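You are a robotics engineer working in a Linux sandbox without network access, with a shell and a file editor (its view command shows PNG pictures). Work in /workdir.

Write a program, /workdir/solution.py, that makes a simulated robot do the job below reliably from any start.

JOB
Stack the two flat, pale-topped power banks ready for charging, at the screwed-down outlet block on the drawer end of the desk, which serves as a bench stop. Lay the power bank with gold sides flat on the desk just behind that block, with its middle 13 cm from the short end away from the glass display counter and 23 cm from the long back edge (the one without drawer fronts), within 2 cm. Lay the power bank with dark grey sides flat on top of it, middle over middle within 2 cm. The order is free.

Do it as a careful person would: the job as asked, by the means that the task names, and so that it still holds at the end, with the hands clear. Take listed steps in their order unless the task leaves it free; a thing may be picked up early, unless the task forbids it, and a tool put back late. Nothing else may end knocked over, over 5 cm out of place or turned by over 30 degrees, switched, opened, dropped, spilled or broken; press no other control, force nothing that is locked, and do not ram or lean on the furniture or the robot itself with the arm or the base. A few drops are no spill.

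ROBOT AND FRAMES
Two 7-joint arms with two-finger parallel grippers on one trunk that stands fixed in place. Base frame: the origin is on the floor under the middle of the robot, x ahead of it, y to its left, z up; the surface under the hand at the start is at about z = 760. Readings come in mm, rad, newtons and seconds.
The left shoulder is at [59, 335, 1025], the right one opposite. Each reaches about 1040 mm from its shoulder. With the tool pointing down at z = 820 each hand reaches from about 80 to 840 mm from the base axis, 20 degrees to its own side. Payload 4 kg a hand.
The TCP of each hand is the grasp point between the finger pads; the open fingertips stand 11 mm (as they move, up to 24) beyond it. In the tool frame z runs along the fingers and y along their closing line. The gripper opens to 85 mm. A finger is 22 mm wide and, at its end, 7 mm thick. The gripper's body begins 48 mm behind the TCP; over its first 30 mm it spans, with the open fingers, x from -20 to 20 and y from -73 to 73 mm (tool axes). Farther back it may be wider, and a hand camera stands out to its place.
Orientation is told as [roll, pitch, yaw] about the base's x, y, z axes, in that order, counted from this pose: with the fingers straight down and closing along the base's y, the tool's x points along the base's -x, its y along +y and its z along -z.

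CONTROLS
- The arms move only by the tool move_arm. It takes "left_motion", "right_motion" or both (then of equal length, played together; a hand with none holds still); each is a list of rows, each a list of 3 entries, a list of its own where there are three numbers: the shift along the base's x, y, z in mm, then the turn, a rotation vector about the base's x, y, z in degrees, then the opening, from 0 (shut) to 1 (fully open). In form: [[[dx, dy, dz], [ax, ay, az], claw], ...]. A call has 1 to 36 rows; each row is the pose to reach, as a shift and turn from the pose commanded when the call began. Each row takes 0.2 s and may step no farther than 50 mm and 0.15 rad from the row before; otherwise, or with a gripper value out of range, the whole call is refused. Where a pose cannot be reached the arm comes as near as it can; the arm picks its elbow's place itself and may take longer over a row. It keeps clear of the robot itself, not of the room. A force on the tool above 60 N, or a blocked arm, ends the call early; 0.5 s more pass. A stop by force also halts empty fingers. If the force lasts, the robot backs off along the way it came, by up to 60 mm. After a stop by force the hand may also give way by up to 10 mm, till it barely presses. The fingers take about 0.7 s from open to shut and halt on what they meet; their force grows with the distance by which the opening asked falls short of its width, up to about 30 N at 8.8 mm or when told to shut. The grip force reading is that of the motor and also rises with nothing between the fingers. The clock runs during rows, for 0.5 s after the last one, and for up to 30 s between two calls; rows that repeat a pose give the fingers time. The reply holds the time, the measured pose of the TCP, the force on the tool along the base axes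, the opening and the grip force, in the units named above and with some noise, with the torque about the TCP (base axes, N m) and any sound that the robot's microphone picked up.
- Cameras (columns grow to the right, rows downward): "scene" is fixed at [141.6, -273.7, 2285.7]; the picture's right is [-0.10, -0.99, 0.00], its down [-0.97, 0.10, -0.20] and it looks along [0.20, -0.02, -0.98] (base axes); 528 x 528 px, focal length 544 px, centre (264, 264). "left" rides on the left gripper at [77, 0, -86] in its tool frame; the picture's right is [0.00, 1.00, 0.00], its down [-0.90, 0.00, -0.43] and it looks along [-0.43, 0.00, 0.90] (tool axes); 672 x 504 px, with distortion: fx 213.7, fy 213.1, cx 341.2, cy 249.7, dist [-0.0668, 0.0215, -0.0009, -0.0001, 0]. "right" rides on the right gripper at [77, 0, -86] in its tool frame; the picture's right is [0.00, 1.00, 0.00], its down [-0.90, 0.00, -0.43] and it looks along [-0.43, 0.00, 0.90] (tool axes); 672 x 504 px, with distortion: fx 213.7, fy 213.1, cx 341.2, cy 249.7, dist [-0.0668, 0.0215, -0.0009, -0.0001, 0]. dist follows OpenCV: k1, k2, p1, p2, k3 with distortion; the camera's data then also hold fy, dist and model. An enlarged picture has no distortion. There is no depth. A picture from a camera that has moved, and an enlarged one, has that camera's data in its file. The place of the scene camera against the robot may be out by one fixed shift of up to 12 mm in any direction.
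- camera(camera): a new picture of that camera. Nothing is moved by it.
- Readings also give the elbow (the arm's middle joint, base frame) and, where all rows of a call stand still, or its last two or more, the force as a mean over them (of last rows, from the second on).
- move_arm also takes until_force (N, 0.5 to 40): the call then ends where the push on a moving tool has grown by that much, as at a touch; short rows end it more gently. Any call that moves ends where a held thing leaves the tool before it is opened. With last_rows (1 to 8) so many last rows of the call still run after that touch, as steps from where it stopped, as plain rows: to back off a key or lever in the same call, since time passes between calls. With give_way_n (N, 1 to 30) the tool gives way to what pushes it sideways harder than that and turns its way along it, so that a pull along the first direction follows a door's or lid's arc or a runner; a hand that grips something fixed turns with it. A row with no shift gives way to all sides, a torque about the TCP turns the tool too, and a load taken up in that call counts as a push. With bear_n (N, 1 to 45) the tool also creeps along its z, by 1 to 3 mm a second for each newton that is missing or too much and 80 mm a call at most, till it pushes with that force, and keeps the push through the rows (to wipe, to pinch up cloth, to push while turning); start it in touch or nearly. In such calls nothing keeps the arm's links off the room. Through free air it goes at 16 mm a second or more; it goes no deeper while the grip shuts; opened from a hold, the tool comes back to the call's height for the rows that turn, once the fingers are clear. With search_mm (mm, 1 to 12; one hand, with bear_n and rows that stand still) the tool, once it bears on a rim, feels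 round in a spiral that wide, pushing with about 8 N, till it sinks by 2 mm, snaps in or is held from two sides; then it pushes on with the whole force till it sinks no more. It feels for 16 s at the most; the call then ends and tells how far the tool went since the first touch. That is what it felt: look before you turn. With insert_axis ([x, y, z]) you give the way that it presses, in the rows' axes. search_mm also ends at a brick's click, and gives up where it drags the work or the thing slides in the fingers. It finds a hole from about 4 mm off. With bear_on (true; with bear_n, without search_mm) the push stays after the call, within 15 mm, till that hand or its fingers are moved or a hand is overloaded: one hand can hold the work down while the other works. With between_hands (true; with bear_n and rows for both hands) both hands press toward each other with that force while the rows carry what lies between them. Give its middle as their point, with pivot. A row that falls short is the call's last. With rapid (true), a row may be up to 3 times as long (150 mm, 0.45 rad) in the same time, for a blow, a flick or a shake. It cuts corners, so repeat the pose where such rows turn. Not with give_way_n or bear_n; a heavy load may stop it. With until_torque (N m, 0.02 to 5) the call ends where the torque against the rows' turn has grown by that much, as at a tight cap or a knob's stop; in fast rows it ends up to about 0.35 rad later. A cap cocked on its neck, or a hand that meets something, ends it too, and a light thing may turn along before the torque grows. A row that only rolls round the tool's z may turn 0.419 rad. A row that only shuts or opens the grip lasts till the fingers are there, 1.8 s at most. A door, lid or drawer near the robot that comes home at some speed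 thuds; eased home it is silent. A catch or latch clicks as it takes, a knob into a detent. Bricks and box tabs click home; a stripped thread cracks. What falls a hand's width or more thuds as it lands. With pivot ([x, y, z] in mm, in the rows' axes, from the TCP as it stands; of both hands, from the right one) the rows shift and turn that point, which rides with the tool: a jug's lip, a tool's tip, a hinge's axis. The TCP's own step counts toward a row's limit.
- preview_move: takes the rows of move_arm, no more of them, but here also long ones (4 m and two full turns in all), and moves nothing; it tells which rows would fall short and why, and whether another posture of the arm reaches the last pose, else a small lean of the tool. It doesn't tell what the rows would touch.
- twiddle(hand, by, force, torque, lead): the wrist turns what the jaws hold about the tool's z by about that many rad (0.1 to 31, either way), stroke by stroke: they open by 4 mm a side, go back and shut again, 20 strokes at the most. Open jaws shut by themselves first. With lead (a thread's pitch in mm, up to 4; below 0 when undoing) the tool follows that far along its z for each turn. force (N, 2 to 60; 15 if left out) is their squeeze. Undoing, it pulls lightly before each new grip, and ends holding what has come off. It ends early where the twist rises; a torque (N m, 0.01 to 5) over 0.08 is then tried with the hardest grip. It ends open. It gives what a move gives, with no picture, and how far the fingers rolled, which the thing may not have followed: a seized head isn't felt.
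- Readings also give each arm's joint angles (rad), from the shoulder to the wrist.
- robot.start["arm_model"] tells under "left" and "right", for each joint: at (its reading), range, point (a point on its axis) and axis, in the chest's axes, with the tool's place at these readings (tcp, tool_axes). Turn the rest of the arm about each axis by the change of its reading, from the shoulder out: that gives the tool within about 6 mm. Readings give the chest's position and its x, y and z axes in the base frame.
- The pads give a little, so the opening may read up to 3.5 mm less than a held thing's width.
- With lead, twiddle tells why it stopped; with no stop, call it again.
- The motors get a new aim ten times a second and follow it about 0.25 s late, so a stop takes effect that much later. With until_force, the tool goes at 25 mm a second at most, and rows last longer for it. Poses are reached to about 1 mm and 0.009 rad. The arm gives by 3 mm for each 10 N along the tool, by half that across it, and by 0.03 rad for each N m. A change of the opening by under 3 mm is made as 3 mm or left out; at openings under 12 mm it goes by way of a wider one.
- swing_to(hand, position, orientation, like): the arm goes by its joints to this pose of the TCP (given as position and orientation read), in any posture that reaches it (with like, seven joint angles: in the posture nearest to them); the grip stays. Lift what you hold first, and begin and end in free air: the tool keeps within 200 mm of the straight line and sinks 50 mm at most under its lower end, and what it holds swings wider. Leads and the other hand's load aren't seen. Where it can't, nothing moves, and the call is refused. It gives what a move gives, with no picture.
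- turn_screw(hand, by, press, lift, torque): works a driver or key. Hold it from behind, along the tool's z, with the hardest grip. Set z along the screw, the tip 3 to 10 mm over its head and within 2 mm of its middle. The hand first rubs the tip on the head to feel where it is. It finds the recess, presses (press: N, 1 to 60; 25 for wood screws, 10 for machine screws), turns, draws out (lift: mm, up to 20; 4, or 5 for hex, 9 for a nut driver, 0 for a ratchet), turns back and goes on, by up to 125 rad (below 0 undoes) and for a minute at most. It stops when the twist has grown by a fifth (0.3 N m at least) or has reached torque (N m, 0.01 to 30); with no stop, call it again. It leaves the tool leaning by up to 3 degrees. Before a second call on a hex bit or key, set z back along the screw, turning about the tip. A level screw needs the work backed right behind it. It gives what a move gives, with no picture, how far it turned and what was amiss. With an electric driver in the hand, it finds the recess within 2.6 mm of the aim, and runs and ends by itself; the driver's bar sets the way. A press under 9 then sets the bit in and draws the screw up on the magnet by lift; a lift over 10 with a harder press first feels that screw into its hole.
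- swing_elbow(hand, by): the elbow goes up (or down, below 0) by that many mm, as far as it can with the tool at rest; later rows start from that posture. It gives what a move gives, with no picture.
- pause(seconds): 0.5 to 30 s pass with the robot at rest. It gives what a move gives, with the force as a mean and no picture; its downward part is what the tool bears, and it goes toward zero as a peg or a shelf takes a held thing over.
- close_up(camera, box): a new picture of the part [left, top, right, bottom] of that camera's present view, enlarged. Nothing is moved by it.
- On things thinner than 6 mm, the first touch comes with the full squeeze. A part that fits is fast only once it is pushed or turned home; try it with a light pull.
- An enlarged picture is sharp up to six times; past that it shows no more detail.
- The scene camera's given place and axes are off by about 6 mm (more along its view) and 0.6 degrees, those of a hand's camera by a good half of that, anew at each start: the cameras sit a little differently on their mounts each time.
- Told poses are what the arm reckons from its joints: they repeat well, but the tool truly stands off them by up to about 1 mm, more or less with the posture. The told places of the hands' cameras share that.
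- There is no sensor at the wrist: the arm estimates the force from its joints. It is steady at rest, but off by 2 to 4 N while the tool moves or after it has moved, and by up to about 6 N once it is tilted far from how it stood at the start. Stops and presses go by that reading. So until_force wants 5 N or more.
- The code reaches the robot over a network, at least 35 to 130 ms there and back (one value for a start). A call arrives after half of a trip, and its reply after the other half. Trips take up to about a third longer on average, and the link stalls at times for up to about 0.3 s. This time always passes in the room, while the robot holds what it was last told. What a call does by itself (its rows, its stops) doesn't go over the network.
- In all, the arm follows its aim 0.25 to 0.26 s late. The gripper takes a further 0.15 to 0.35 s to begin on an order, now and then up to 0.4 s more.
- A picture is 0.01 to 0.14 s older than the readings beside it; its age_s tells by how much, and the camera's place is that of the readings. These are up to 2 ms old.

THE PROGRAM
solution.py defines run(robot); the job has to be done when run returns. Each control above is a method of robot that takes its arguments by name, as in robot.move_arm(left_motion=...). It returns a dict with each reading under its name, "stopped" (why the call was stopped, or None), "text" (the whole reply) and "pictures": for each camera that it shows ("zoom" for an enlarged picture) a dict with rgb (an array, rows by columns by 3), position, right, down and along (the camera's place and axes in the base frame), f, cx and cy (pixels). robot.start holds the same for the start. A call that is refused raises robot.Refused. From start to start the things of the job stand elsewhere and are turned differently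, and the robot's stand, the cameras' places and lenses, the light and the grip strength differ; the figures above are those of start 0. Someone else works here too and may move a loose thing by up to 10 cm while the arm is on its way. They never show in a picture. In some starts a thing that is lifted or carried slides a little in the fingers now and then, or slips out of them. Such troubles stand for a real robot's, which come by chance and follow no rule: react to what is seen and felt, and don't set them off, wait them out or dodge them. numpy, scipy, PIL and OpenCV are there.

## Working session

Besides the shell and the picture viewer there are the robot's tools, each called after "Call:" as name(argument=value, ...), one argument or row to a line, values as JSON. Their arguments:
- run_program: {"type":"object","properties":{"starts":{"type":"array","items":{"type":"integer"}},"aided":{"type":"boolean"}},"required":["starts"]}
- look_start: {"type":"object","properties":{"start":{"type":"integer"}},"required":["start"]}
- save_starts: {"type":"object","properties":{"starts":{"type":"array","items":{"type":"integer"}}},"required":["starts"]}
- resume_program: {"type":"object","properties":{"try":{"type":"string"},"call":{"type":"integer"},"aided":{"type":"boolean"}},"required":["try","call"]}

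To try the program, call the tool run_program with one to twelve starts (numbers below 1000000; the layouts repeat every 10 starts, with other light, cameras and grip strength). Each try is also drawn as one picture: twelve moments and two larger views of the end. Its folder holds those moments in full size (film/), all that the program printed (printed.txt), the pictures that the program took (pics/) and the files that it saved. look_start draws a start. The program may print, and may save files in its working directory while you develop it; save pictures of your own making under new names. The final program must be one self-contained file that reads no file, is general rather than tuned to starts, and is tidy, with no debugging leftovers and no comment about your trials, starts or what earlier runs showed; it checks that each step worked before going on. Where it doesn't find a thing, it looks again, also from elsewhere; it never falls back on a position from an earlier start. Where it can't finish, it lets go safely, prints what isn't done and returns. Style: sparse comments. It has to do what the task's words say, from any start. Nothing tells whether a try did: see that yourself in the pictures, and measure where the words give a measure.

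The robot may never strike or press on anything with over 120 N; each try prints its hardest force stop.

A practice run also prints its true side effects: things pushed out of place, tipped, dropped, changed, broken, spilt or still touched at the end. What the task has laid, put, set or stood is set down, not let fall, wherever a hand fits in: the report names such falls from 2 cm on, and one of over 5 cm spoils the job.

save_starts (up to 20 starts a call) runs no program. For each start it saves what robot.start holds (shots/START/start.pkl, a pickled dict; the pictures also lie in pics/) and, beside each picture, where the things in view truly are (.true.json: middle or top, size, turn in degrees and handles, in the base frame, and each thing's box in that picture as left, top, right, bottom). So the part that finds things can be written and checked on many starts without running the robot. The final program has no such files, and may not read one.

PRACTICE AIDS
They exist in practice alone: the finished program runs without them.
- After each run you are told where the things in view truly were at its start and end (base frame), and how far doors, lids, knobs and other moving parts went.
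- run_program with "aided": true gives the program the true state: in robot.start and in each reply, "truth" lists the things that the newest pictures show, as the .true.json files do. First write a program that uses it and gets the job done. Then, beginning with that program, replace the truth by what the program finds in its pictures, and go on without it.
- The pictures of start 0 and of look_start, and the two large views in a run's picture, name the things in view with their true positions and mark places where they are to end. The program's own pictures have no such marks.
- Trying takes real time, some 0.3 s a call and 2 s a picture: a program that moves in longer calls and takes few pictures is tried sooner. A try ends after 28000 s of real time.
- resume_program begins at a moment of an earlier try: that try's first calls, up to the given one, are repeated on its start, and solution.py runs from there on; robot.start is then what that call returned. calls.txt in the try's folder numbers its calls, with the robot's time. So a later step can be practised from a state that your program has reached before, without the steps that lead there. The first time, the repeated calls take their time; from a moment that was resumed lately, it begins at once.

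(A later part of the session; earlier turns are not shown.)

View /tmp/mlefta.png

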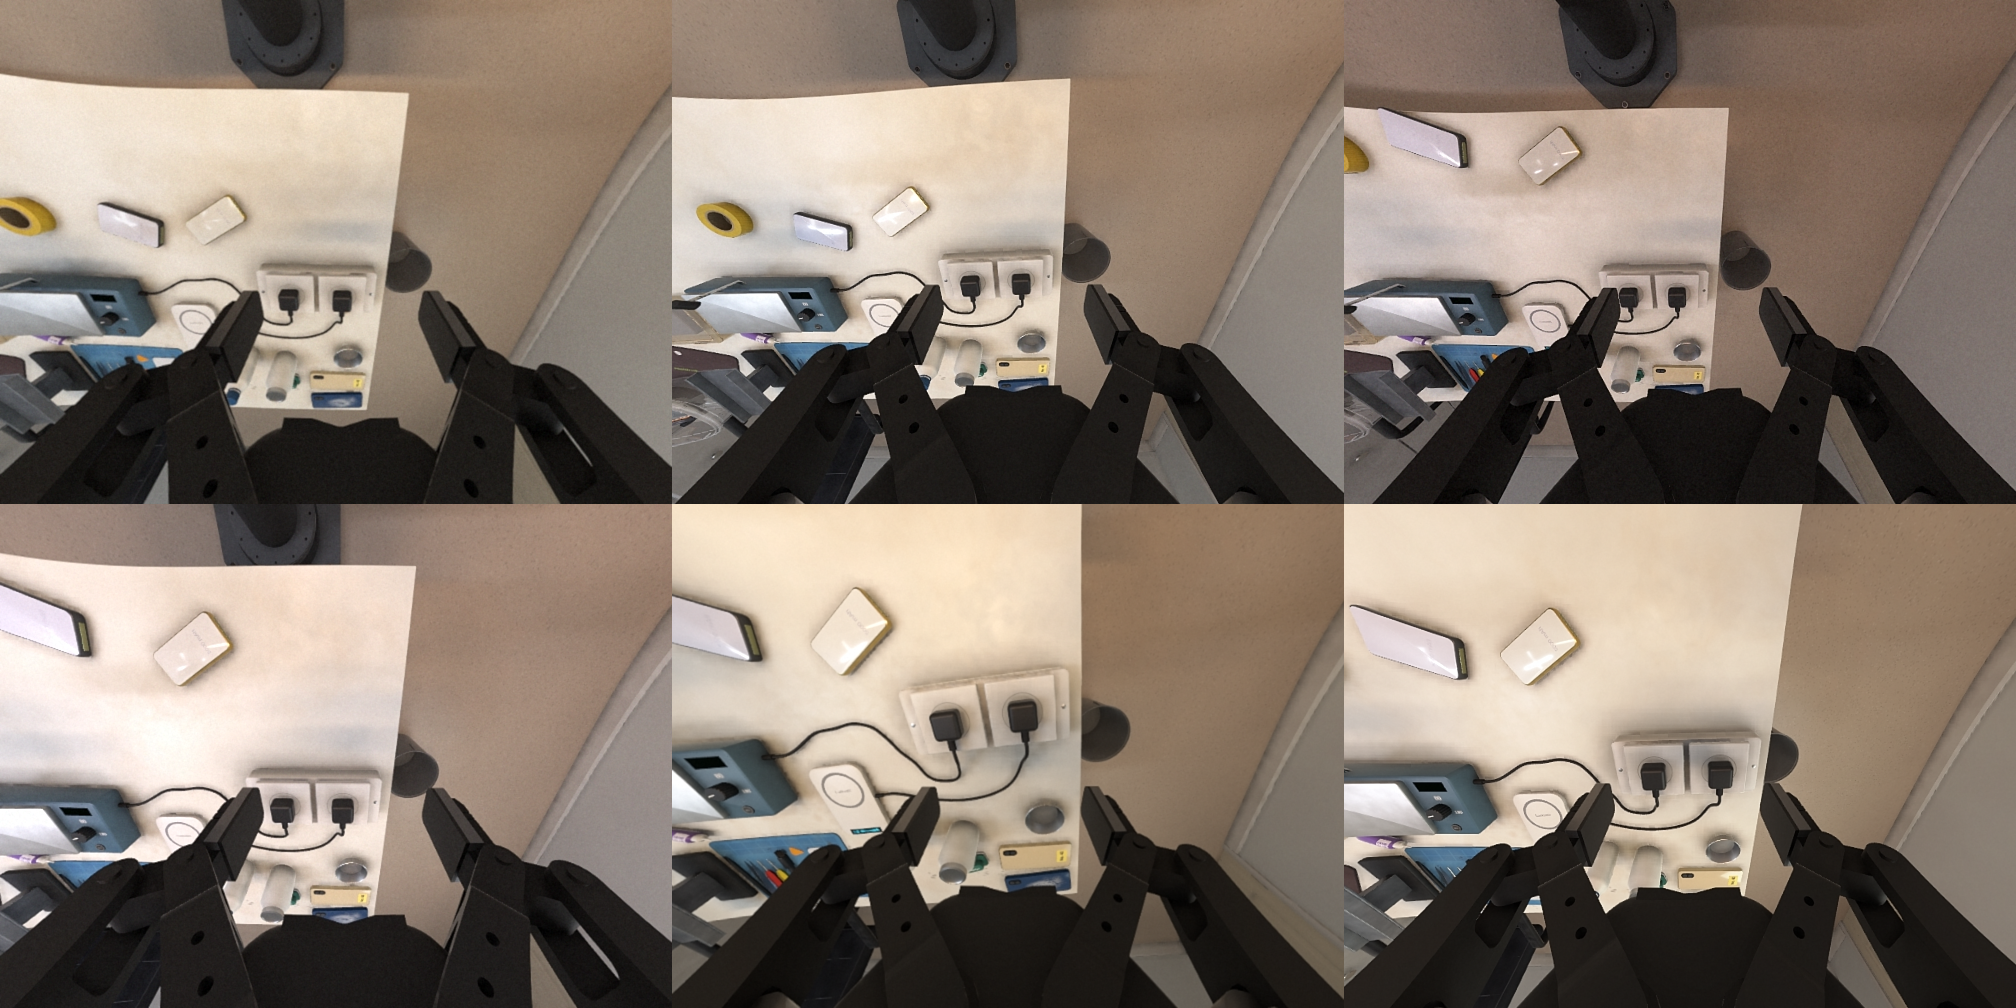

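View /tmp/mrighta.png

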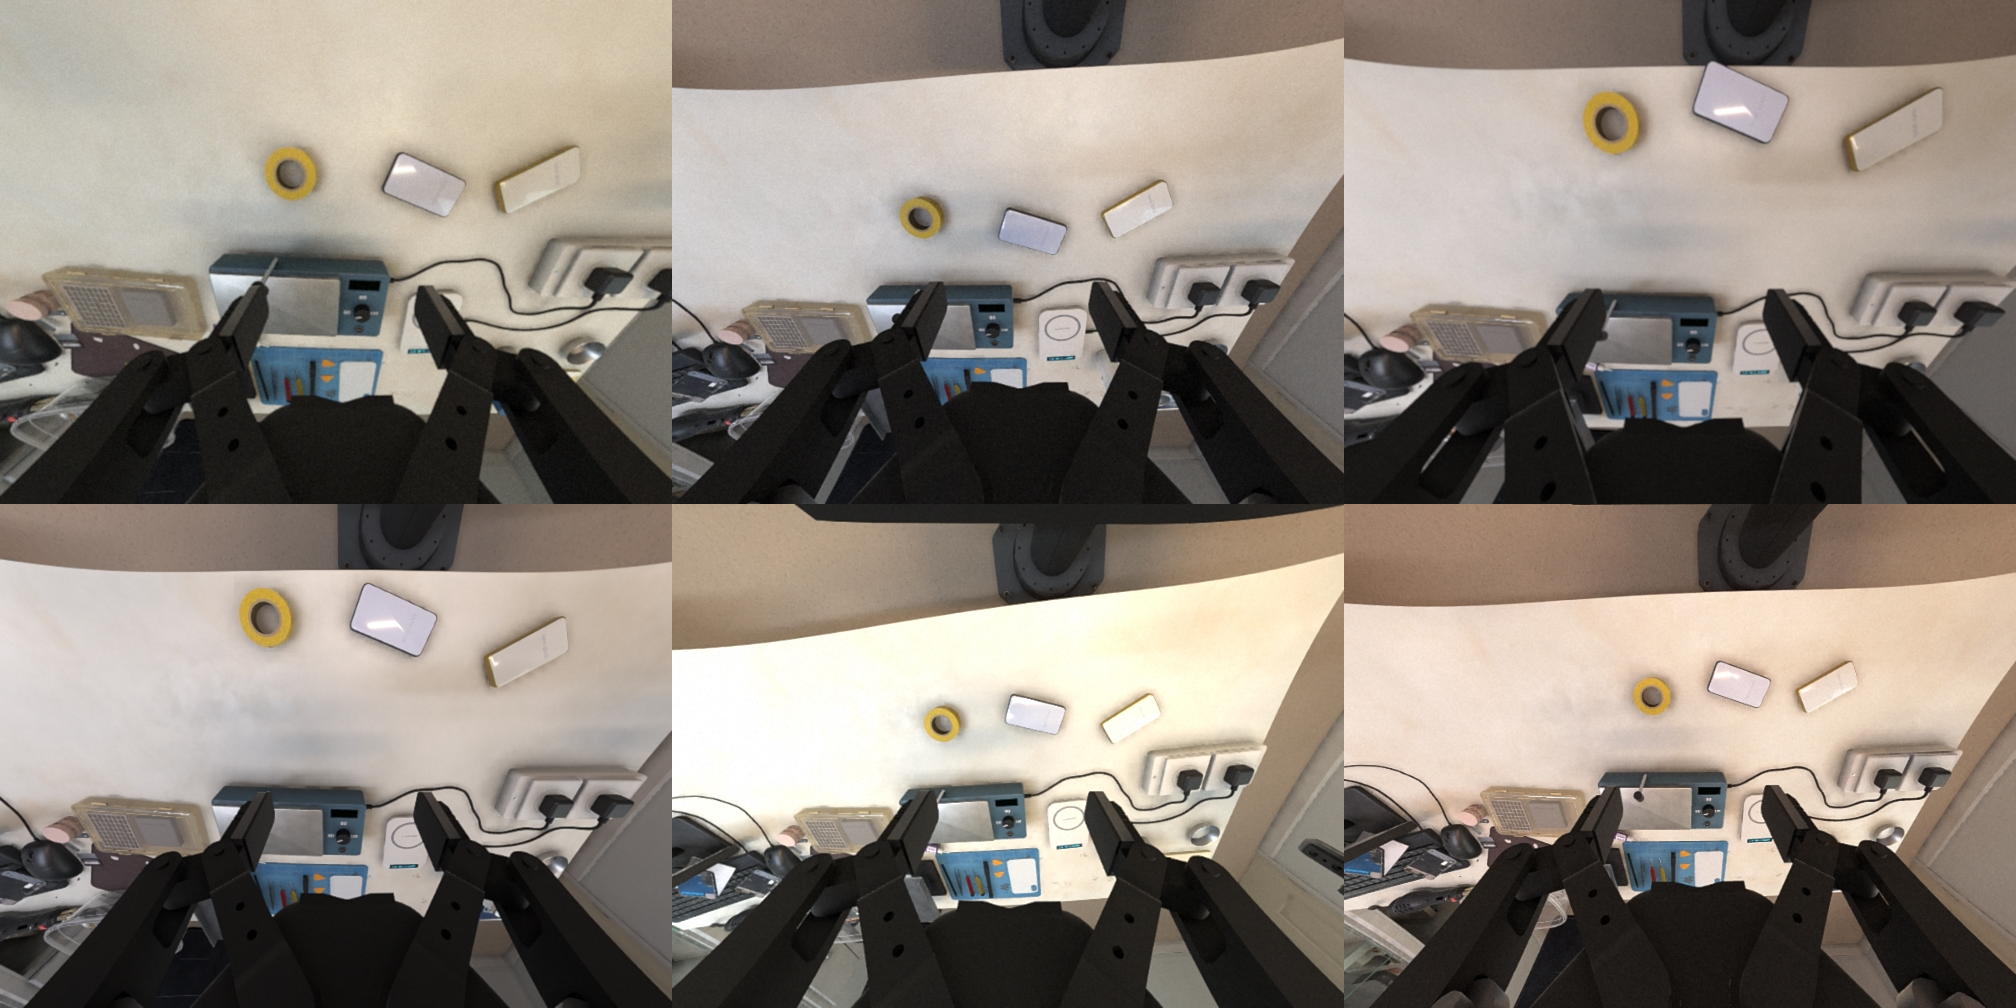

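```bash
cd /workdir; python3 -c "
import pickle,numpy as np
from scipy.spatial.transform import Rotation as Ro
R0=np.diag([-1.,1,-1])
for i in range(20):
    s=pickle.load(open(f'shots/{i}/start.pkl','rb'))
    p=s['pictures']['left'];R=Ro.from_euler('xyz',s['left_orientation']).as_matrix()@R0
    print(i,(R.T@(p['position']-s['left_position'])).round(1),(R.T@p['along']).round(3),p['f'],p['fy'],p['cx'],p['cy'],p['dist'],s['left_joint angles'])
"
cat > solution.py <<'EOF'
import numpy as np, pickle
from scipy.spatial.transform import Rotation as Ro
R0=np.diag([-1.,1,-1])
class B:
    def __init__(s,robot):
        s.r=robot; s.last=robot.start; s.claw={'left':1.,'right':1.}; s.n=0; s.log=[]
    def pose(s,h='left'):
        return np.array(s.last[h+'_position']), Ro.from_euler('xyz',s.last[h+'_orientation'])
    def go(s,p,yaw,h='left',claw=None,step=35,**kw):
        p0,r0=s.pose(h)
        d=np.array(p,float)-p0; rv=(Ro.from_euler('z',yaw,degrees=True)*r0.inv()).as_rotvec()
        n=int(max(1,np.ceil(np.linalg.norm(d)/step),np.ceil(np.linalg.norm(rv)/0.12)))
        if claw is not None: s.claw[h]=claw
        rows=[[(d*k/n).tolist(),np.degrees(rv*k/n).tolist(),s.claw[h]] for k in range(1,n+1)]
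        s.last=s.r.move_arm(**{h+'_motion':rows},**kw)
        L=s.last
        print('go',np.round(p,1),yaw,'->',L[h+'_position'],L[h+'_orientation'],L[h+'_wrist_force'],L[h+'_opening'],L[h+'_grasp_force'],L['stopped'],list(L['pictures']),L[h+'_joint angles'])
        return L
    def snap(s,tag,cam='left',box=None):
        r=s.r.camera(camera=cam) if box is None else s.r.close_up(camera=cam,box=box)
        s.log.append((tag,r)); return r
def run(robot):
    b=B(robot)
    T=robot.start['truth']
    print(type(T), str(T)[:300])
    things=T if isinstance(T,list) else T['things']
    g=[t for t in things if t['name']=='power bank' and t['size'][1]==50][0]
    k=[t for t in things if t['name']=='power bank' and t['size'][1]==54][0]
    p1=np.array([t for t in things if t['name']=='charging tester plug'][0]['centre'][:2])
    p2=np.array([t for t in things if t['name']=='heating plate plug'][0]['centre'][:2])
    v=(p1-p2)/np.linalg.norm(p1-p2); u=np.array([v[1],-v[0]]); goal=(p1+p2)/2-85*u; gy=np.degrees(np.arctan2(v[1],v[0]))
    r=b.go([400,-560,1050],0,'right'); print(r['text'])
    b.go([450,100,1080],0); b.snap('s0')
    b.go([450,100,1080],90); b.snap('s90')
    b.go([goal[0],goal[1]+60,900],gy); b.snap('g90'); b.snap('g90z',box=[100,100,580,460])
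    b.go([goal[0]-60,goal[1],880],0); b.snap('g0')
    b.go([goal[0]+120,goal[1],920],0); b.snap('g0b')
    for t,z in ((g,0),(k,13)):
        c=t['centre']; y=t['yaw']
        b.go([c[0],c[1],920],y,claw=1); b.snap('hover')
        b.go([c[0],c[1],820],y,claw=.9); b.snap('low')
        b.go([c[0],c[1],760],y,until_force=6,step=8)
        p,_=b.pose(); b.snap('touch')
        b.go([c[0],c[1],p[2]+9],y)
        b.go([c[0],c[1],p[2]+9],y,claw=0); b.snap('held')
        b.go([c[0],c[1],p[2]+9+30],y,step=10); b.snap('lift')
        q=goal-u*40
        b.go([q[0],q[1],p[2]+9+30],gy,step=20); b.snap('pre')
        q=goal-u*4
        b.go([q[0],q[1],p[2]+9+30],gy,step=10); b.snap('over'); b.snap('scene','scene')
        b.go([q[0],q[1],p[2]+z],gy,step=5,until_force=6); b.snap('down')
        p,_=b.pose()
        b.go(p,gy,claw=(t['size'][1]+8)/85); b.snap('open')
        b.go(p+[0,0,100],gy,step=15); b.snap('up')
    pickle.dump(b.log,open('log.pkl','wb'))
EOF
```

```text
0 [ 76.3   0.3 -87.2] [-0.429 -0.001  0.903] 213.7 213.1 341.2 249.7 [-0.0668  0.0215 -0.0009 -0.0001  0.    ] [-0.218, 0.464, -0.742, 1.449, 0.316, 1.349, 2.604]
1 [ 76.5   0.3 -86.8] [-0.432 -0.001  0.902] 213.7 213.1 341.2 249.7 [-0.0668  0.0215 -0.0009 -0.0001  0.    ] [-0.227, 0.466, -0.77, 1.407, 0.323, 1.398, 2.595]
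2 [ 76.3   0.3 -87.2] [-0.43   0.001  0.903] 213.7 213.1 341.2 249.7 [-0.0668  0.0215 -0.0009 -0.0001  0.    ] [-0.223, 0.337, -0.548, 1.51, 0.178, 1.346, 2.803]
3 [ 76.3   0.3 -86.9] [-0.43  -0.     0.903] 213.7 213.1 341.2 249.7 [-0.0668  0.0215 -0.0009 -0.0001  0.    ] [-0.468, 0.635, -1.164, 1.567, 0.595, 1.337, 2.374]
4 [ 76.5   0.  -86.9] [-0.43  -0.     0.903] 213.7 213.1 341.2 249.7 [-0.0668  0.0215 -0.0009 -0.0001  0.    ] [-0.319, 0.679, -0.812, 1.365, 0.49, 1.304, 2.634]
5 [ 76.3   0.2 -86.9] [-0.43  -0.002  0.903] 213.7 213.1 341.2 249.7 [-0.0668  0.0215 -0.0009 -0.0001  0.    ] [-0.038, 0.59, -0.686, 1.414, 0.377, 1.271, 2.466]
6 [ 76.3   0.1 -86.9] [-0.431 -0.     0.902] 213.7 213.1 341.2 249.7 [-0.0668  0.0215 -0.0009 -0.0001  0.    ] [-0.019, 0.321, -0.632, 1.532, 0.195, 1.353, 2.512]
7 [ 76.4   0.3 -87. ] [-0.43  -0.     0.903] 213.7 213.1 341.2 249.7 [-0.0668  0.0215 -0.0009 -0.0001  0.    ] [-0.138, 0.536, -0.766, 1.384, 0.37, 1.367, 2.51]
8 [ 76.5   0.2 -87. ] [-0.429 -0.001  0.903] 213.7 213.1 341.2 249.7 [-0.0668  0.0215 -0.0009 -0.0001  0.    ] [0.318, 0.398, -0.372, 1.346, 0.145, 1.424, 2.461]
9 [ 76.3   0.  -87. ] [-0.432 -0.     0.902] 213.7 213.1 341.2 249.7 [-0.0668  0.0215 -0.0009 -0.0001  0.    ] [-0.429, 0.654, -0.878, 1.422, 0.508, 1.3, 2.66]
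10 [ 76.7  -0.1 -87.1] [-0.431 -0.     0.902] 213.7 213.1 341.2 249.7 [-0.0668  0.0215 -0.0009 -0.0001  0.    ] [-0.293, 0.653, -1.012, 1.515, 0.567, 1.29, 2.354]
11 [ 76.4   0.5 -86.7] [-0.429 -0.001  0.903] 213.7 213.1 341.2 249.7 [-0.0668  0.0215 -0.0009 -0.0001  0.    ] [-0.374, 0.463, -0.86, 1.55, 0.36, 1.295, 2.606]
12 [ 76.5   0.2 -86.9] [-0.432  0.     0.902] 213.7 213.1 341.2 249.7 [-0.0668  0.0215 -0.0009 -0.0001  0.    ] [-0.456, 0.606, -0.836, 1.44, 0.454, 1.297, 2.726]
13 [ 76.3   0.2 -87. ] [-0.432  0.     0.902] 213.7 213.1 341.2 249.7 [-0.0668  0.0215 -0.0009 -0.0001  0.    ] [-0.489, 0.593, -1.19, 1.497, 0.553, 1.424, 2.421]
14 [ 76.6   0.2 -86.9] [-0.43  -0.002  0.903] 213.7 213.1 341.2 249.7 [-0.0668  0.0215 -0.0009 -0.0001  0.    ] [-0.841, 0.579, -1.356, 1.538, 0.565, 1.48, 2.611]
15 [ 76.3   0.3 -87. ] [-0.431 -0.     0.902] 213.7 213.1 341.2 249.7 [-0.0668  0.0215 -0.0009 -0.0001  0.    ] [0.108, 0.393, -0.586, 1.475, 0.218, 1.339, 2.431]
16 [ 76.4   0.4 -87.2] [-0.431  0.002  0.902] 213.7 213.1 341.2 249.7 [-0.0668  0.0215 -0.0009 -0.0001  0.    ] [-0.168, 0.511, -0.759, 1.407, 0.351, 1.361, 2.539]
17 [ 76.6   0.1 -87.1] [-0.43  -0.002  0.903] 213.7 213.1 341.2 249.7 [-0.0668  0.0215 -0.0009 -0.0001  0.    ] [-0.173, 0.565, -0.754, 1.531, 0.405, 1.204, 2.492]
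18 [ 76.3   0.3 -86.8] [-0.431  0.001  0.902] 213.7 213.1 341.2 249.7 [-0.0668  0.0215 -0.0009 -0.0001  0.    ] [0.026, 0.576, -0.604, 1.377, 0.328, 1.29, 2.496]
19 [ 76.7   0.3 -86.7] [-0.43  -0.001  0.903] 213.7 213.1 341.2 249.7 [-0.0668  0.0215 -0.0009 -0.0001  0.    ] [-0.216, 0.482, -0.705, 1.545, 0.325, 1.234, 2.601]
```

Call:
run_program(
  starts=[0],
  aided=true,
)

```text
start 0: the program ran to its end; ended at 59 s after 56 calls; force stops 0; side effects: none; picture: runs/002_start0/film.png
truly, at the start (base frame, mm): power bank middle [532.0, 4.0, 766.0], turned 119.0 degrees; desk's far strip top [472.0, -366.0, 760.0], turned 89.0 degrees; power bank middle [540.0, -148.0, 767.0], turned 69.0 degrees; heating plate dial middle [710.0, -226.0, 814.0], turned to 0.0 degrees (shut 0.0, open 210.0); insulating tape middle [524.0, -317.0, 769.0], turned 89.0 degrees; heating plate middle [693.0, -315.0, 817.0], turned 87.0 degrees; heating plate power button middle [751.0, -229.0, 806.0], slid to -0.0 (shut 0.0, open 2.0); charging tester plug middle [665.0, 216.0, 800.0], turned 89.0 degrees; heating plate plug middle [663.0, 124.0, 800.0], turned 89.0 degrees; wireless charging tester middle [785.0, -97.0, 766.0], turned 90.0 degrees; heating plate cord middle [701.0, 2.0, 770.0]; tube of frame glue middle [811.0, -444.0, 770.0], turned 77.0 degrees; plastic opening pick middle [893.0, -282.0, 764.0], turned -13.0 degrees; charging tester cord middle [777.0, 118.0, 771.0]; lid middle [860.0, 1.0, 868.0], turned 79.0 degrees; alcohol bottle middle [860.0, 1.0, 816.0], turned 79.0 degrees
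truly, at the end (base frame, mm): power bank middle [532.0, 27.0, 766.0], turned 116.0 degrees; desk's far strip top [472.0, -366.0, 760.0], turned 89.0 degrees; power bank middle [576.0, 173.0, 767.0], turned 89.0 degrees; charging tester plug middle [665.0, 216.0, 800.0], turned 89.0 degrees; heating plate plug middle [663.0, 124.0, 800.0], turned 89.0 degrees; charging tester cord middle [777.0, 118.0, 771.0]; heating plate cord middle [701.0, 2.0, 770.0]; steel dish middle [860.0, 231.0, 770.0], turned 89.0 degrees; alcohol dispenser middle [882.0, 80.0, 806.0], turned 89.0 degrees; lid middle [860.0, 1.0, 868.0], turned 79.0 degrees; alcohol bottle middle [860.0, 1.0, 816.0], turned 79.0 degrees; wireless charging tester middle [785.0, -97.0, 766.0], turned 90.0 degrees; insulating tape middle [524.0, -317.0, 769.0], turned 89.0 degrees; repaired phone middle [965.0, 205.0, 764.0], turned 87.0 degrees; felt-faced screen wiper middle [962.0, 78.0, 773.0], turned 101.0 degrees; yellow job label middle [968.0, 257.0, 769.0], turned 177.0 degrees
truly, parts that move: heating plate dial turns from 0 (shut) to 210 (open) degrees: 0 at the start, 0 to 0 on the way, 0 at the end; heating plate power button slides from 0 (shut) to 2 (open) mm: -0 at the start, -0 to -0 on the way, -0 at the end; parts box lid turns from 0 (shut) to 115 (open) degrees: -0 at the start, -0 to -0 on the way, -0 at the end
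 changed by as much as was asked; the commanded pose now lies on the row's line, as far along as the tool got [] [0.087, 0.871, -0.37, 1.487, 0.374, 0.859, 1.007]
go [574.2 171.6 783.8] 88.75463573323165 -> [574.3, 171.6, 783.4] [-0.003, 0.0, 1.55] [-1.6, -0.7, 0.6] 58.4 0.0 None [] [0.087, 0.867, -0.368, 1.496, 0.377, 0.845, 1.005]
go [574.2 171.6 883.8] 88.75463573323165 -> [574.7, 172.0, 884.1] [-0.005, 0.0, 1.552] [0.0, 0.4, -1.4] 58.4 0.1 None [] [0.059, 0.728, -0.421, 1.405, 0.316, 1.072, 1.054]
go [ 540. -148.  920.] 69.0 -> [540.4, -148.1, 919.5] [0.004, 0.002, 1.203] [-0.8, 0.4, 0.3] 85.1 0.0 None [] [0.682, 1.079, -0.435, 0.532, 0.377, 1.574, 1.042]
go [ 540. -148.  820.] 69.0 -> [540.0, -147.1, 820.2] [0.004, 0.002, 1.203] [-1.8, -0.3, 0.0] 77.2 0.1 None [] [0.653, 1.136, -0.419, 0.735, 0.387, 1.326, 1.0]
go [ 540. -148.  760.] 69.0 -> [539.5, -148.9, 774.0] [-0.003, 0.0, 1.201] [0.1, -0.6, 3.9] 77.2 0.1 stopped in row 8 (left hand): the force on the tool changed by as much as was asked; the commanded pose now lies on the row's line, as far along as the tool got [] [0.656, 1.185, -0.405, 0.782, 0.4, 1.229, 0.986]
go [ 540. -148.  783.] 69.0 -> [539.9, -147.3, 782.5] [-0.003, 0.0, 1.202] [-1.1, -1.2, 1.1] 77.2 0.0 None [] [0.653, 1.171, -0.407, 0.784, 0.396, 1.239, 0.988]
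go [ 540. -148.  783.] 69.0 -> [540.6, -148.3, 783.3] [0.005, 0.004, 1.209] [0.6, -0.9, 1.9] 54.1 29.0 None [] [0.654, 1.18, -0.408, 0.759, 0.391, 1.26, 0.988]
go [ 540. -148.  813.] 69.0 -> [538.9, -148.4, 812.7] [0.0, 0.0, 1.201] [-1.2, -0.7, -1.2] 54.1 30.1 None [] [0.658, 1.141, -0.412, 0.749, 0.386, 1.306, 0.997]
go [539.  172.7 813. ] 88.75463573323165 -> [539.5, 172.5, 813.7] [-0.002, -0.002, 1.546] [-0.3, -0.2, 0.4] 54.1 29.1 None [] [0.091, 0.761, -0.368, 1.604, 0.344, 0.841, 0.997]
go [575.  171.9 813. ] 88.75463573323165 -> [574.8, 172.0, 812.8] [-0.001, -0.003, 1.553] [0.0, -1.2, -0.4] 54.1 29.6 None [] [0.091, 0.82, -0.365, 1.473, 0.342, 0.911, 1.028]
go [575.  171.9 787. ] 88.75463573323165 -> [575.1, 172.4, 786.6] [-0.001, -0.005, 1.553] [-0.8, -0.1, 0.5] 54.1 29.4 None [] [0.098, 0.86, -0.349, 1.487, 0.358, 0.857, 1.018]
go [575.1 172.4 786.6] 88.75463573323165 -> [573.6, 172.5, 786.2] [0.002, 0.005, 1.546] [-2.9, 0.6, 1.0] 61.7 0.1 None [] [0.087, 0.862, -0.358, 1.491, 0.354, 0.853, 1.03]
go [575.1 172.4 886.6] 88.75463573323165 -> [577.3, 172.5, 887.9] [-0.001, 0.005, 1.546] [-0.5, -0.3, -0.1] 62.0 0.0 None [] [0.063, 0.726, -0.408, 1.388, 0.297, 1.086, 1.079]
```

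```bash
cd /workdir; ls runs/002_start0 runs/002_start0/pics; cat runs/002_start0/printed.txt | cut -c1-260 | head -50; cat runs/002_start0/calls.txt | head
```

```text
runs/002_start0:
calls.txt
film
film.png
log.pkl
pics
printed.txt
solution.py

runs/002_start0/pics:
000_left.json
000_left.png
000_right.json
000_right.png
000_scene.json
000_scene.png
003_left.json
003_left.png
006_left.json
006_left.png
008_left.json
008_left.png
009_zoom.json
009_zoom.png
012_left.json
012_left.png
014_left.json
014_left.png
017_left.json
017_left.png
019_left.json
019_left.png
021_left.json
021_left.png
025_left.json
025_left.png
027_left.json
027_left.png
029_left.json
029_left.png
032_left.json
032_left.png
033_scene.json
033_scene.png
035_left.json
035_left.png
037_left.json
037_left.png
040_left.json
040_left.png
042_left.json
042_left.png
044_left.json
044_left.png
047_left.json
047_left.png
050_left.json
050_left.png
052_left.json
052_left.png
055_left.json
055_left.png
057_left.json
057_left.png
058_scene.json
058_scene.png
060_left.json
060_left.png
062_left.json
062_left.png
065_left.json
065_left.png
<class 'list'> [{'name': 'power bank', 'centre': [532.0, 4.0, 766.0], 'size': [100.0, 50.0, 13.0], 'yaw': 119.0, 'tilt': 0, 'foot_top_z': [760.0, 773.0]}, {'name': "desk's far strip", 'top': [472.0, -366.0, 760.0], 'size': [1160.0, 250.0], 'yaw': 89.0}, {'name
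go [ 400 -560 1050] 0 -> [399.6, -560.1, 1049.9] [0.0, -0.002, -0.002] [-2.5, 0.3, -0.7] 85.1 0.1 None [] [-1.421, 0.77, -1.635, 1.529, 0.771, 1.644, 2.972]
clock: 2.9
left_position: [499.4, 213.7, 1026.3]
left_orientation: [0.001, 0.0, -0.002]
left_wrist_force: [-0.1, 0.7, 0.0]
left_torque: [-0.08, 0.13, -0.03]
left_opening: 85.1
left_grasp_force: 0.0
left_joint angles: [-0.218, 0.466, -0.742, 1.449, 0.316, 1.349, 2.604]
left_elbow: [239.0, 377.0, 1403.1]
right_position: [399.6, -560.1, 1049.9]
right_orientation: [0.0, -0.002, -0.002]
right_wrist_force: [-2.5, 0.3, -0.7]
right_torque: [-0.12, -0.48, 0.12]
right_opening: 85.1
right_grasp_force: 0.1
right_joint angles: [-1.421, 0.77, -1.635, 1.529, 0.771, 1.644, 2.972]
right_elbow: [91.0, -617.0, 1330.9]
right joints allow a turn about the tool's z of: [6.283, -0.349]
chest position: [0.0, 0.0, 1024.8]
chest axes: [[1.0, -0.0001, 0.0], [0.0001, 1.0, 0.0], [0.0, 0.0, 1.0]]
go [ 450  100 1080] 0 -> [449.8, 100.2, 1079.8] [0.002, -0.002, 0.0] [1.2, 1.2, -0.2] 85.1 0.0 None [] [0.054, 0.436, -0.77, 1.316, 0.302, 1.506, 2.346]
go [ 450  100 1080] 90 -> [449.8, 99.8, 1080.2] [0.0, -0.002, 1.576] [0.7, -0.8, -0.4] 85.1 0.0 None [] [0.253, 0.374, -0.424, 1.319, 0.152, 1.48, 0.901]
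go [579.  231.8 900. ] 88.75463573323165 -> [579.8, 232.4, 900.4] [-0.002, 0.007, 1.545] [-1.0, -0.9, 0.5] 85.1 0.0 None [] [-0.019, 0.675, -0.346, 1.421, 0.234, 1.082, 1.232]
go [519.  171.8 880. ] 0 -> [518.6, 171.7, 879.5] [-0.004, -0.004, 0.0] [-0.6, -0.1, 0.9] 85.1 0.1 None [] [-0.119, 0.712, -0.742, 1.607, 0.539, 1.031, 2.356]
go [699.  171.8 920. ] 0 -> [698.8, 171.2, 920.2] [0.004, 0.002, 0.004] [-1.5, -0.9, -0.4] 85.1 0.0 None [] [0.056, 1.044, -0.674, 0.693, 0.574, 1.529, 2.672]
go [532.   4. 920.] 119.0 -> [532.2, 4.7, 920.2] [-0.007, 0.0, 2.077] [2.4, 0.2, 1.2] 85.1 0.0 None [] [0.475, 0.742, -0.257, 1.201, 0.188, 1.22, 0.333]
go [532.   4. 820.] 119.0 -> [531.8, 3.5, 820.0] [0.007, 0.0, 2.075] [-0.9, -0.6, 1.5] 76.6 0.0 None [] [0.475, 0.862, -0.241, 1.312, 0.209, 0.997, 0.319]
go [532.   4. 760.] 119.0 -> [532.1, 5.2, 774.3] [-0.002, -0.003, 2.075] [-1.8, -0.7, 2.9] 76.6 0.3 stopped in row 8 (left hand): the force on the tool changed by as much as was asked; the commanded pose now lies on the row's line, as far along as the tool got
go [532.    4.  783.3] 119.0 -> [531.5, 3.3, 782.7] [0.002, 0.003, 2.075] [-1.9, -0.1, 1.2] 76.6 0.0 None [] [0.482, 0.909, -0.227, 1.349, 0.223, 0.906, 0.305]
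go [532.    4.  783.3] 119.0 -> [532.4, 4.0, 783.9] [-0.004, -0.002, 2.075] [-2.5, 0.8, 2.2] 50.2 29.7 None [] [0.487, 0.911, -0.222, 1.34, 0.227, 0.916, 0.304]
go [532.    4.  813.3] 119.0 -> [532.3, 3.0, 813.7] [0.005, 0.005, 2.079] [-0.5, 1.1, -1.9] 50.2 29.5 None [] [0.475, 0.867, -0.236, 1.323, 0.209, 0.974, 0.312]
go [539.  172.7 813.3] 88.75463573323165 -> [535.3, 79.3, 813.0] [-0.004, -0.002, 1.841] [-0.1, -0.8, 0.6] 35.3 2.0 stopped in row 5 (left hand): the held thing left the tool; the commanded pose is now the measured one [] [0.312, 0.806, -0.298, 1.478, 0.281, 0
go [575.  171.9 813.3] 88.75463573323165 -> [575.4, 172.0, 813.5] [0.003, -0.002, 1.55] [0.5, 0.1, -0.1] 0.0 22.4 None [] [0.077, 0.827, -0.387, 1.464, 0.356, 0.923, 1.025]
go [575.  171.9 774.3] 88.75463573323165 -> [574.2, 171.6, 783.8] [0.003, -0.002, 1.55] [-0.5, 0.8, 2.7] 0.0 22.1 stopped in row 8 (left hand): the force on the tool changed by as much as was asked; the commanded pose now lies on the row's line, as far along a
go [574.2 171.6 783.8] 88.75463573323165 -> [574.3, 171.6, 783.4] [-0.003, 0.0, 1.55] [-1.6, -0.7, 0.6] 58.4 0.0 None [] [0.087, 0.867, -0.368, 1.496, 0.377, 0.845, 1.005]
go [574.2 171.6 883.8] 88.75463573323165 -> [574.7, 172.0, 884.1] [-0.005, 0.0, 1.552] [0.0, 0.4, -1.4] 58.4 0.1 None [] [0.059, 0.728, -0.421, 1.405, 0.316, 1.072, 1.054]
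go [ 540. -148.  920.] 69.0 -> [540.4, -148.1, 919.5] [0.004, 0.002, 1.203] [-0.8, 0.4, 0.3] 85.1 0.0 None [] [0.682, 1.079, -0.435, 0.532, 0.377, 1.574, 1.042]
go [ 540. -148.  820.] 69.0 -> [540.0, -147.1, 820.2] [0.004, 0.002, 1.203] [-1.8, -0.3, 0.0] 77.2 0.1 None [] [0.653, 1.136, -0.419, 0.735, 0.387, 1.326, 1.0]
go [ 540. -148.  760.] 69.0 -> [539.5, -148.9, 774.0] [-0.003, 0.0, 1.201] [0.1, -0.6, 3.9] 77.2 0.1 stopped in row 8 (left hand): the force on the tool changed by as much as was asked; the commanded pose now lies on the row's line, as far along as the tool go
go [ 540. -148.  783.] 69.0 -> [539.9, -147.3, 782.5] [-0.003, 0.0, 1.202] [-1.1, -1.2, 1.1] 77.2 0.0 None [] [0.653, 1.171, -0.407, 0.784, 0.396, 1.239, 0.988]
go [ 540. -148.  783.] 69.0 -> [540.6, -148.3, 783.3] [0.005, 0.004, 1.209] [0.6, -0.9, 1.9] 54.1 29.0 None [] [0.654, 1.18, -0.408, 0.759, 0.391, 1.26, 0.988]
go [ 540. -148.  813.] 69.0 -> [538.9, -148.4, 812.7] [0.0, 0.0, 1.201] [-1.2, -0.7, -1.2] 54.1 30.1 None [] [0.658, 1.141, -0.412, 0.749, 0.386, 1.306, 0.997]
go [539.  172.7 813. ] 88.75463573323165 -> [539.5, 172.5, 813.7] [-0.002, -0.002, 1.546] [-0.3, -0.2, 0.4] 54.1 29.1 None [] [0.091, 0.761, -0.368, 1.604, 0.344, 0.841, 0.997]
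go [575.  171.9 813. ] 88.75463573323165 -> [574.8, 172.0, 812.8] [-0.001, -0.003, 1.553] [0.0, -1.2, -0.4] 54.1 29.6 None [] [0.091, 0.82, -0.365, 1.473, 0.342, 0.911, 1.028]
go [575.  171.9 787. ] 88.75463573323165 -> [575.1, 172.4, 786.6] [-0.001, -0.005, 1.553] [-0.8, -0.1, 0.5] 54.1 29.4 None [] [0.098, 0.86, -0.349, 1.487, 0.358, 0.857, 1.018]
go [575.1 172.4 786.6] 88.75463573323165 -> [573.6, 172.5, 786.2] [0.002, 0.005, 1.546] [-2.9, 0.6, 1.0] 61.7 0.1 None [] [0.087, 0.862, -0.358, 1.491, 0.354, 0.853, 1.03]
go [575.1 172.4 886.6] 88.75463573323165 -> [577.3, 172.5, 887.9] [-0.001, 0.005, 1.546] [-0.5, -0.3, -0.1] 62.0 0.0 None [] [0.063, 0.726, -0.408, 1.388, 0.297, 1.086, 1.079]
1 2.9 s move_arm
2 4.3 s move_arm
3 4.3 s camera
4 7.7 s move_arm
5 7.7 s camera
6 9.9 s move_arm
7 10.0 s camera
8 10.0 s close_up
9 13.2 s move_arm
10 13.2 s camera
```

View /workdir/runs/002_start0/film.png

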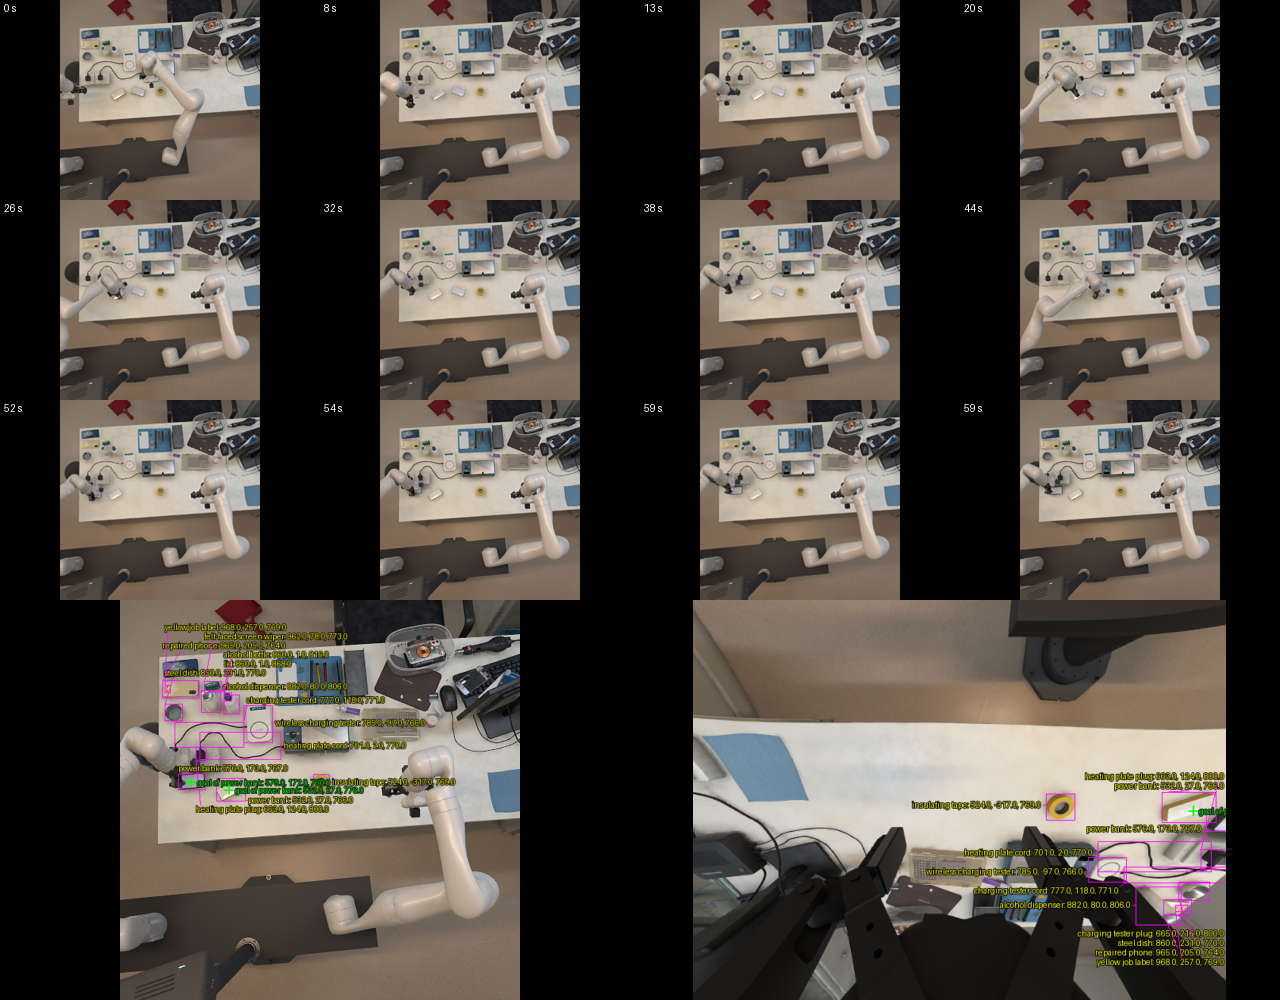

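```bash
cd /workdir; cat > /tmp/mont.py <<'EOF'
import sys,cv2,numpy as np
out=sys.argv[1]; cols=int(sys.argv[2]); fs=sys.argv[3:]
ims=[]
for f in fs:
    im=cv2.imread(f); h,w=im.shape[:2]; s=min(672/w,504/h); im=cv2.resize(im,(int(w*s),int(h*s)))
    c=np.zeros((504,672,3),np.uint8); c[:im.shape[0],:im.shape[1]]=im
    cv2.putText(c,'/'.join(f.split('/')[-3:]).replace('pics/',''),(5,495),0,.6,(0,255,0),1); ims.append(c)
while len(ims)%cols: ims.append(np.zeros_like(ims[0]))
cv2.imwrite(out,np.vstack([np.hstack(ims[i:i+cols]) for i in range(0,len(ims),cols)]))
EOF
P=runs/002_start0/pics; python3 /tmp/mont.py /tmp/a.png 3 $P/003_left.png $P/006_left.png $P/008_left.png $P/009_zoom.png $P/012_left.png $P/014_left.png;  python3 /tmp/mont.py /tmp/b.png 3 $P/017_left.png $P/019_left.png $P/021_left.png $P/025_left.png $P/027_left.png $P/029_left.png; python3 /tmp/mont.py /tmp/c.png 3 $P/042_left.png $P/050_left.png $P/055_left.png $P/057_left.png $P/062_left.png $P/065_left.png; cat $P/009_zoom.json; python3 -c "
import cv2;print(cv2.imread('$P/009_zoom.png').shape)"
```

```text
{"position": [577.4, 156.8, 987.2], "right": [-0.9996, 0.0272, -0.001], "down": [0.0242, 0.9053, 0.4239], "along": [0.0125, 0.4238, -0.9057], "f": 283.7, "cx": 337.5, "cy": 209.7, "age_s": 0.097}(506, 672, 3)
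```

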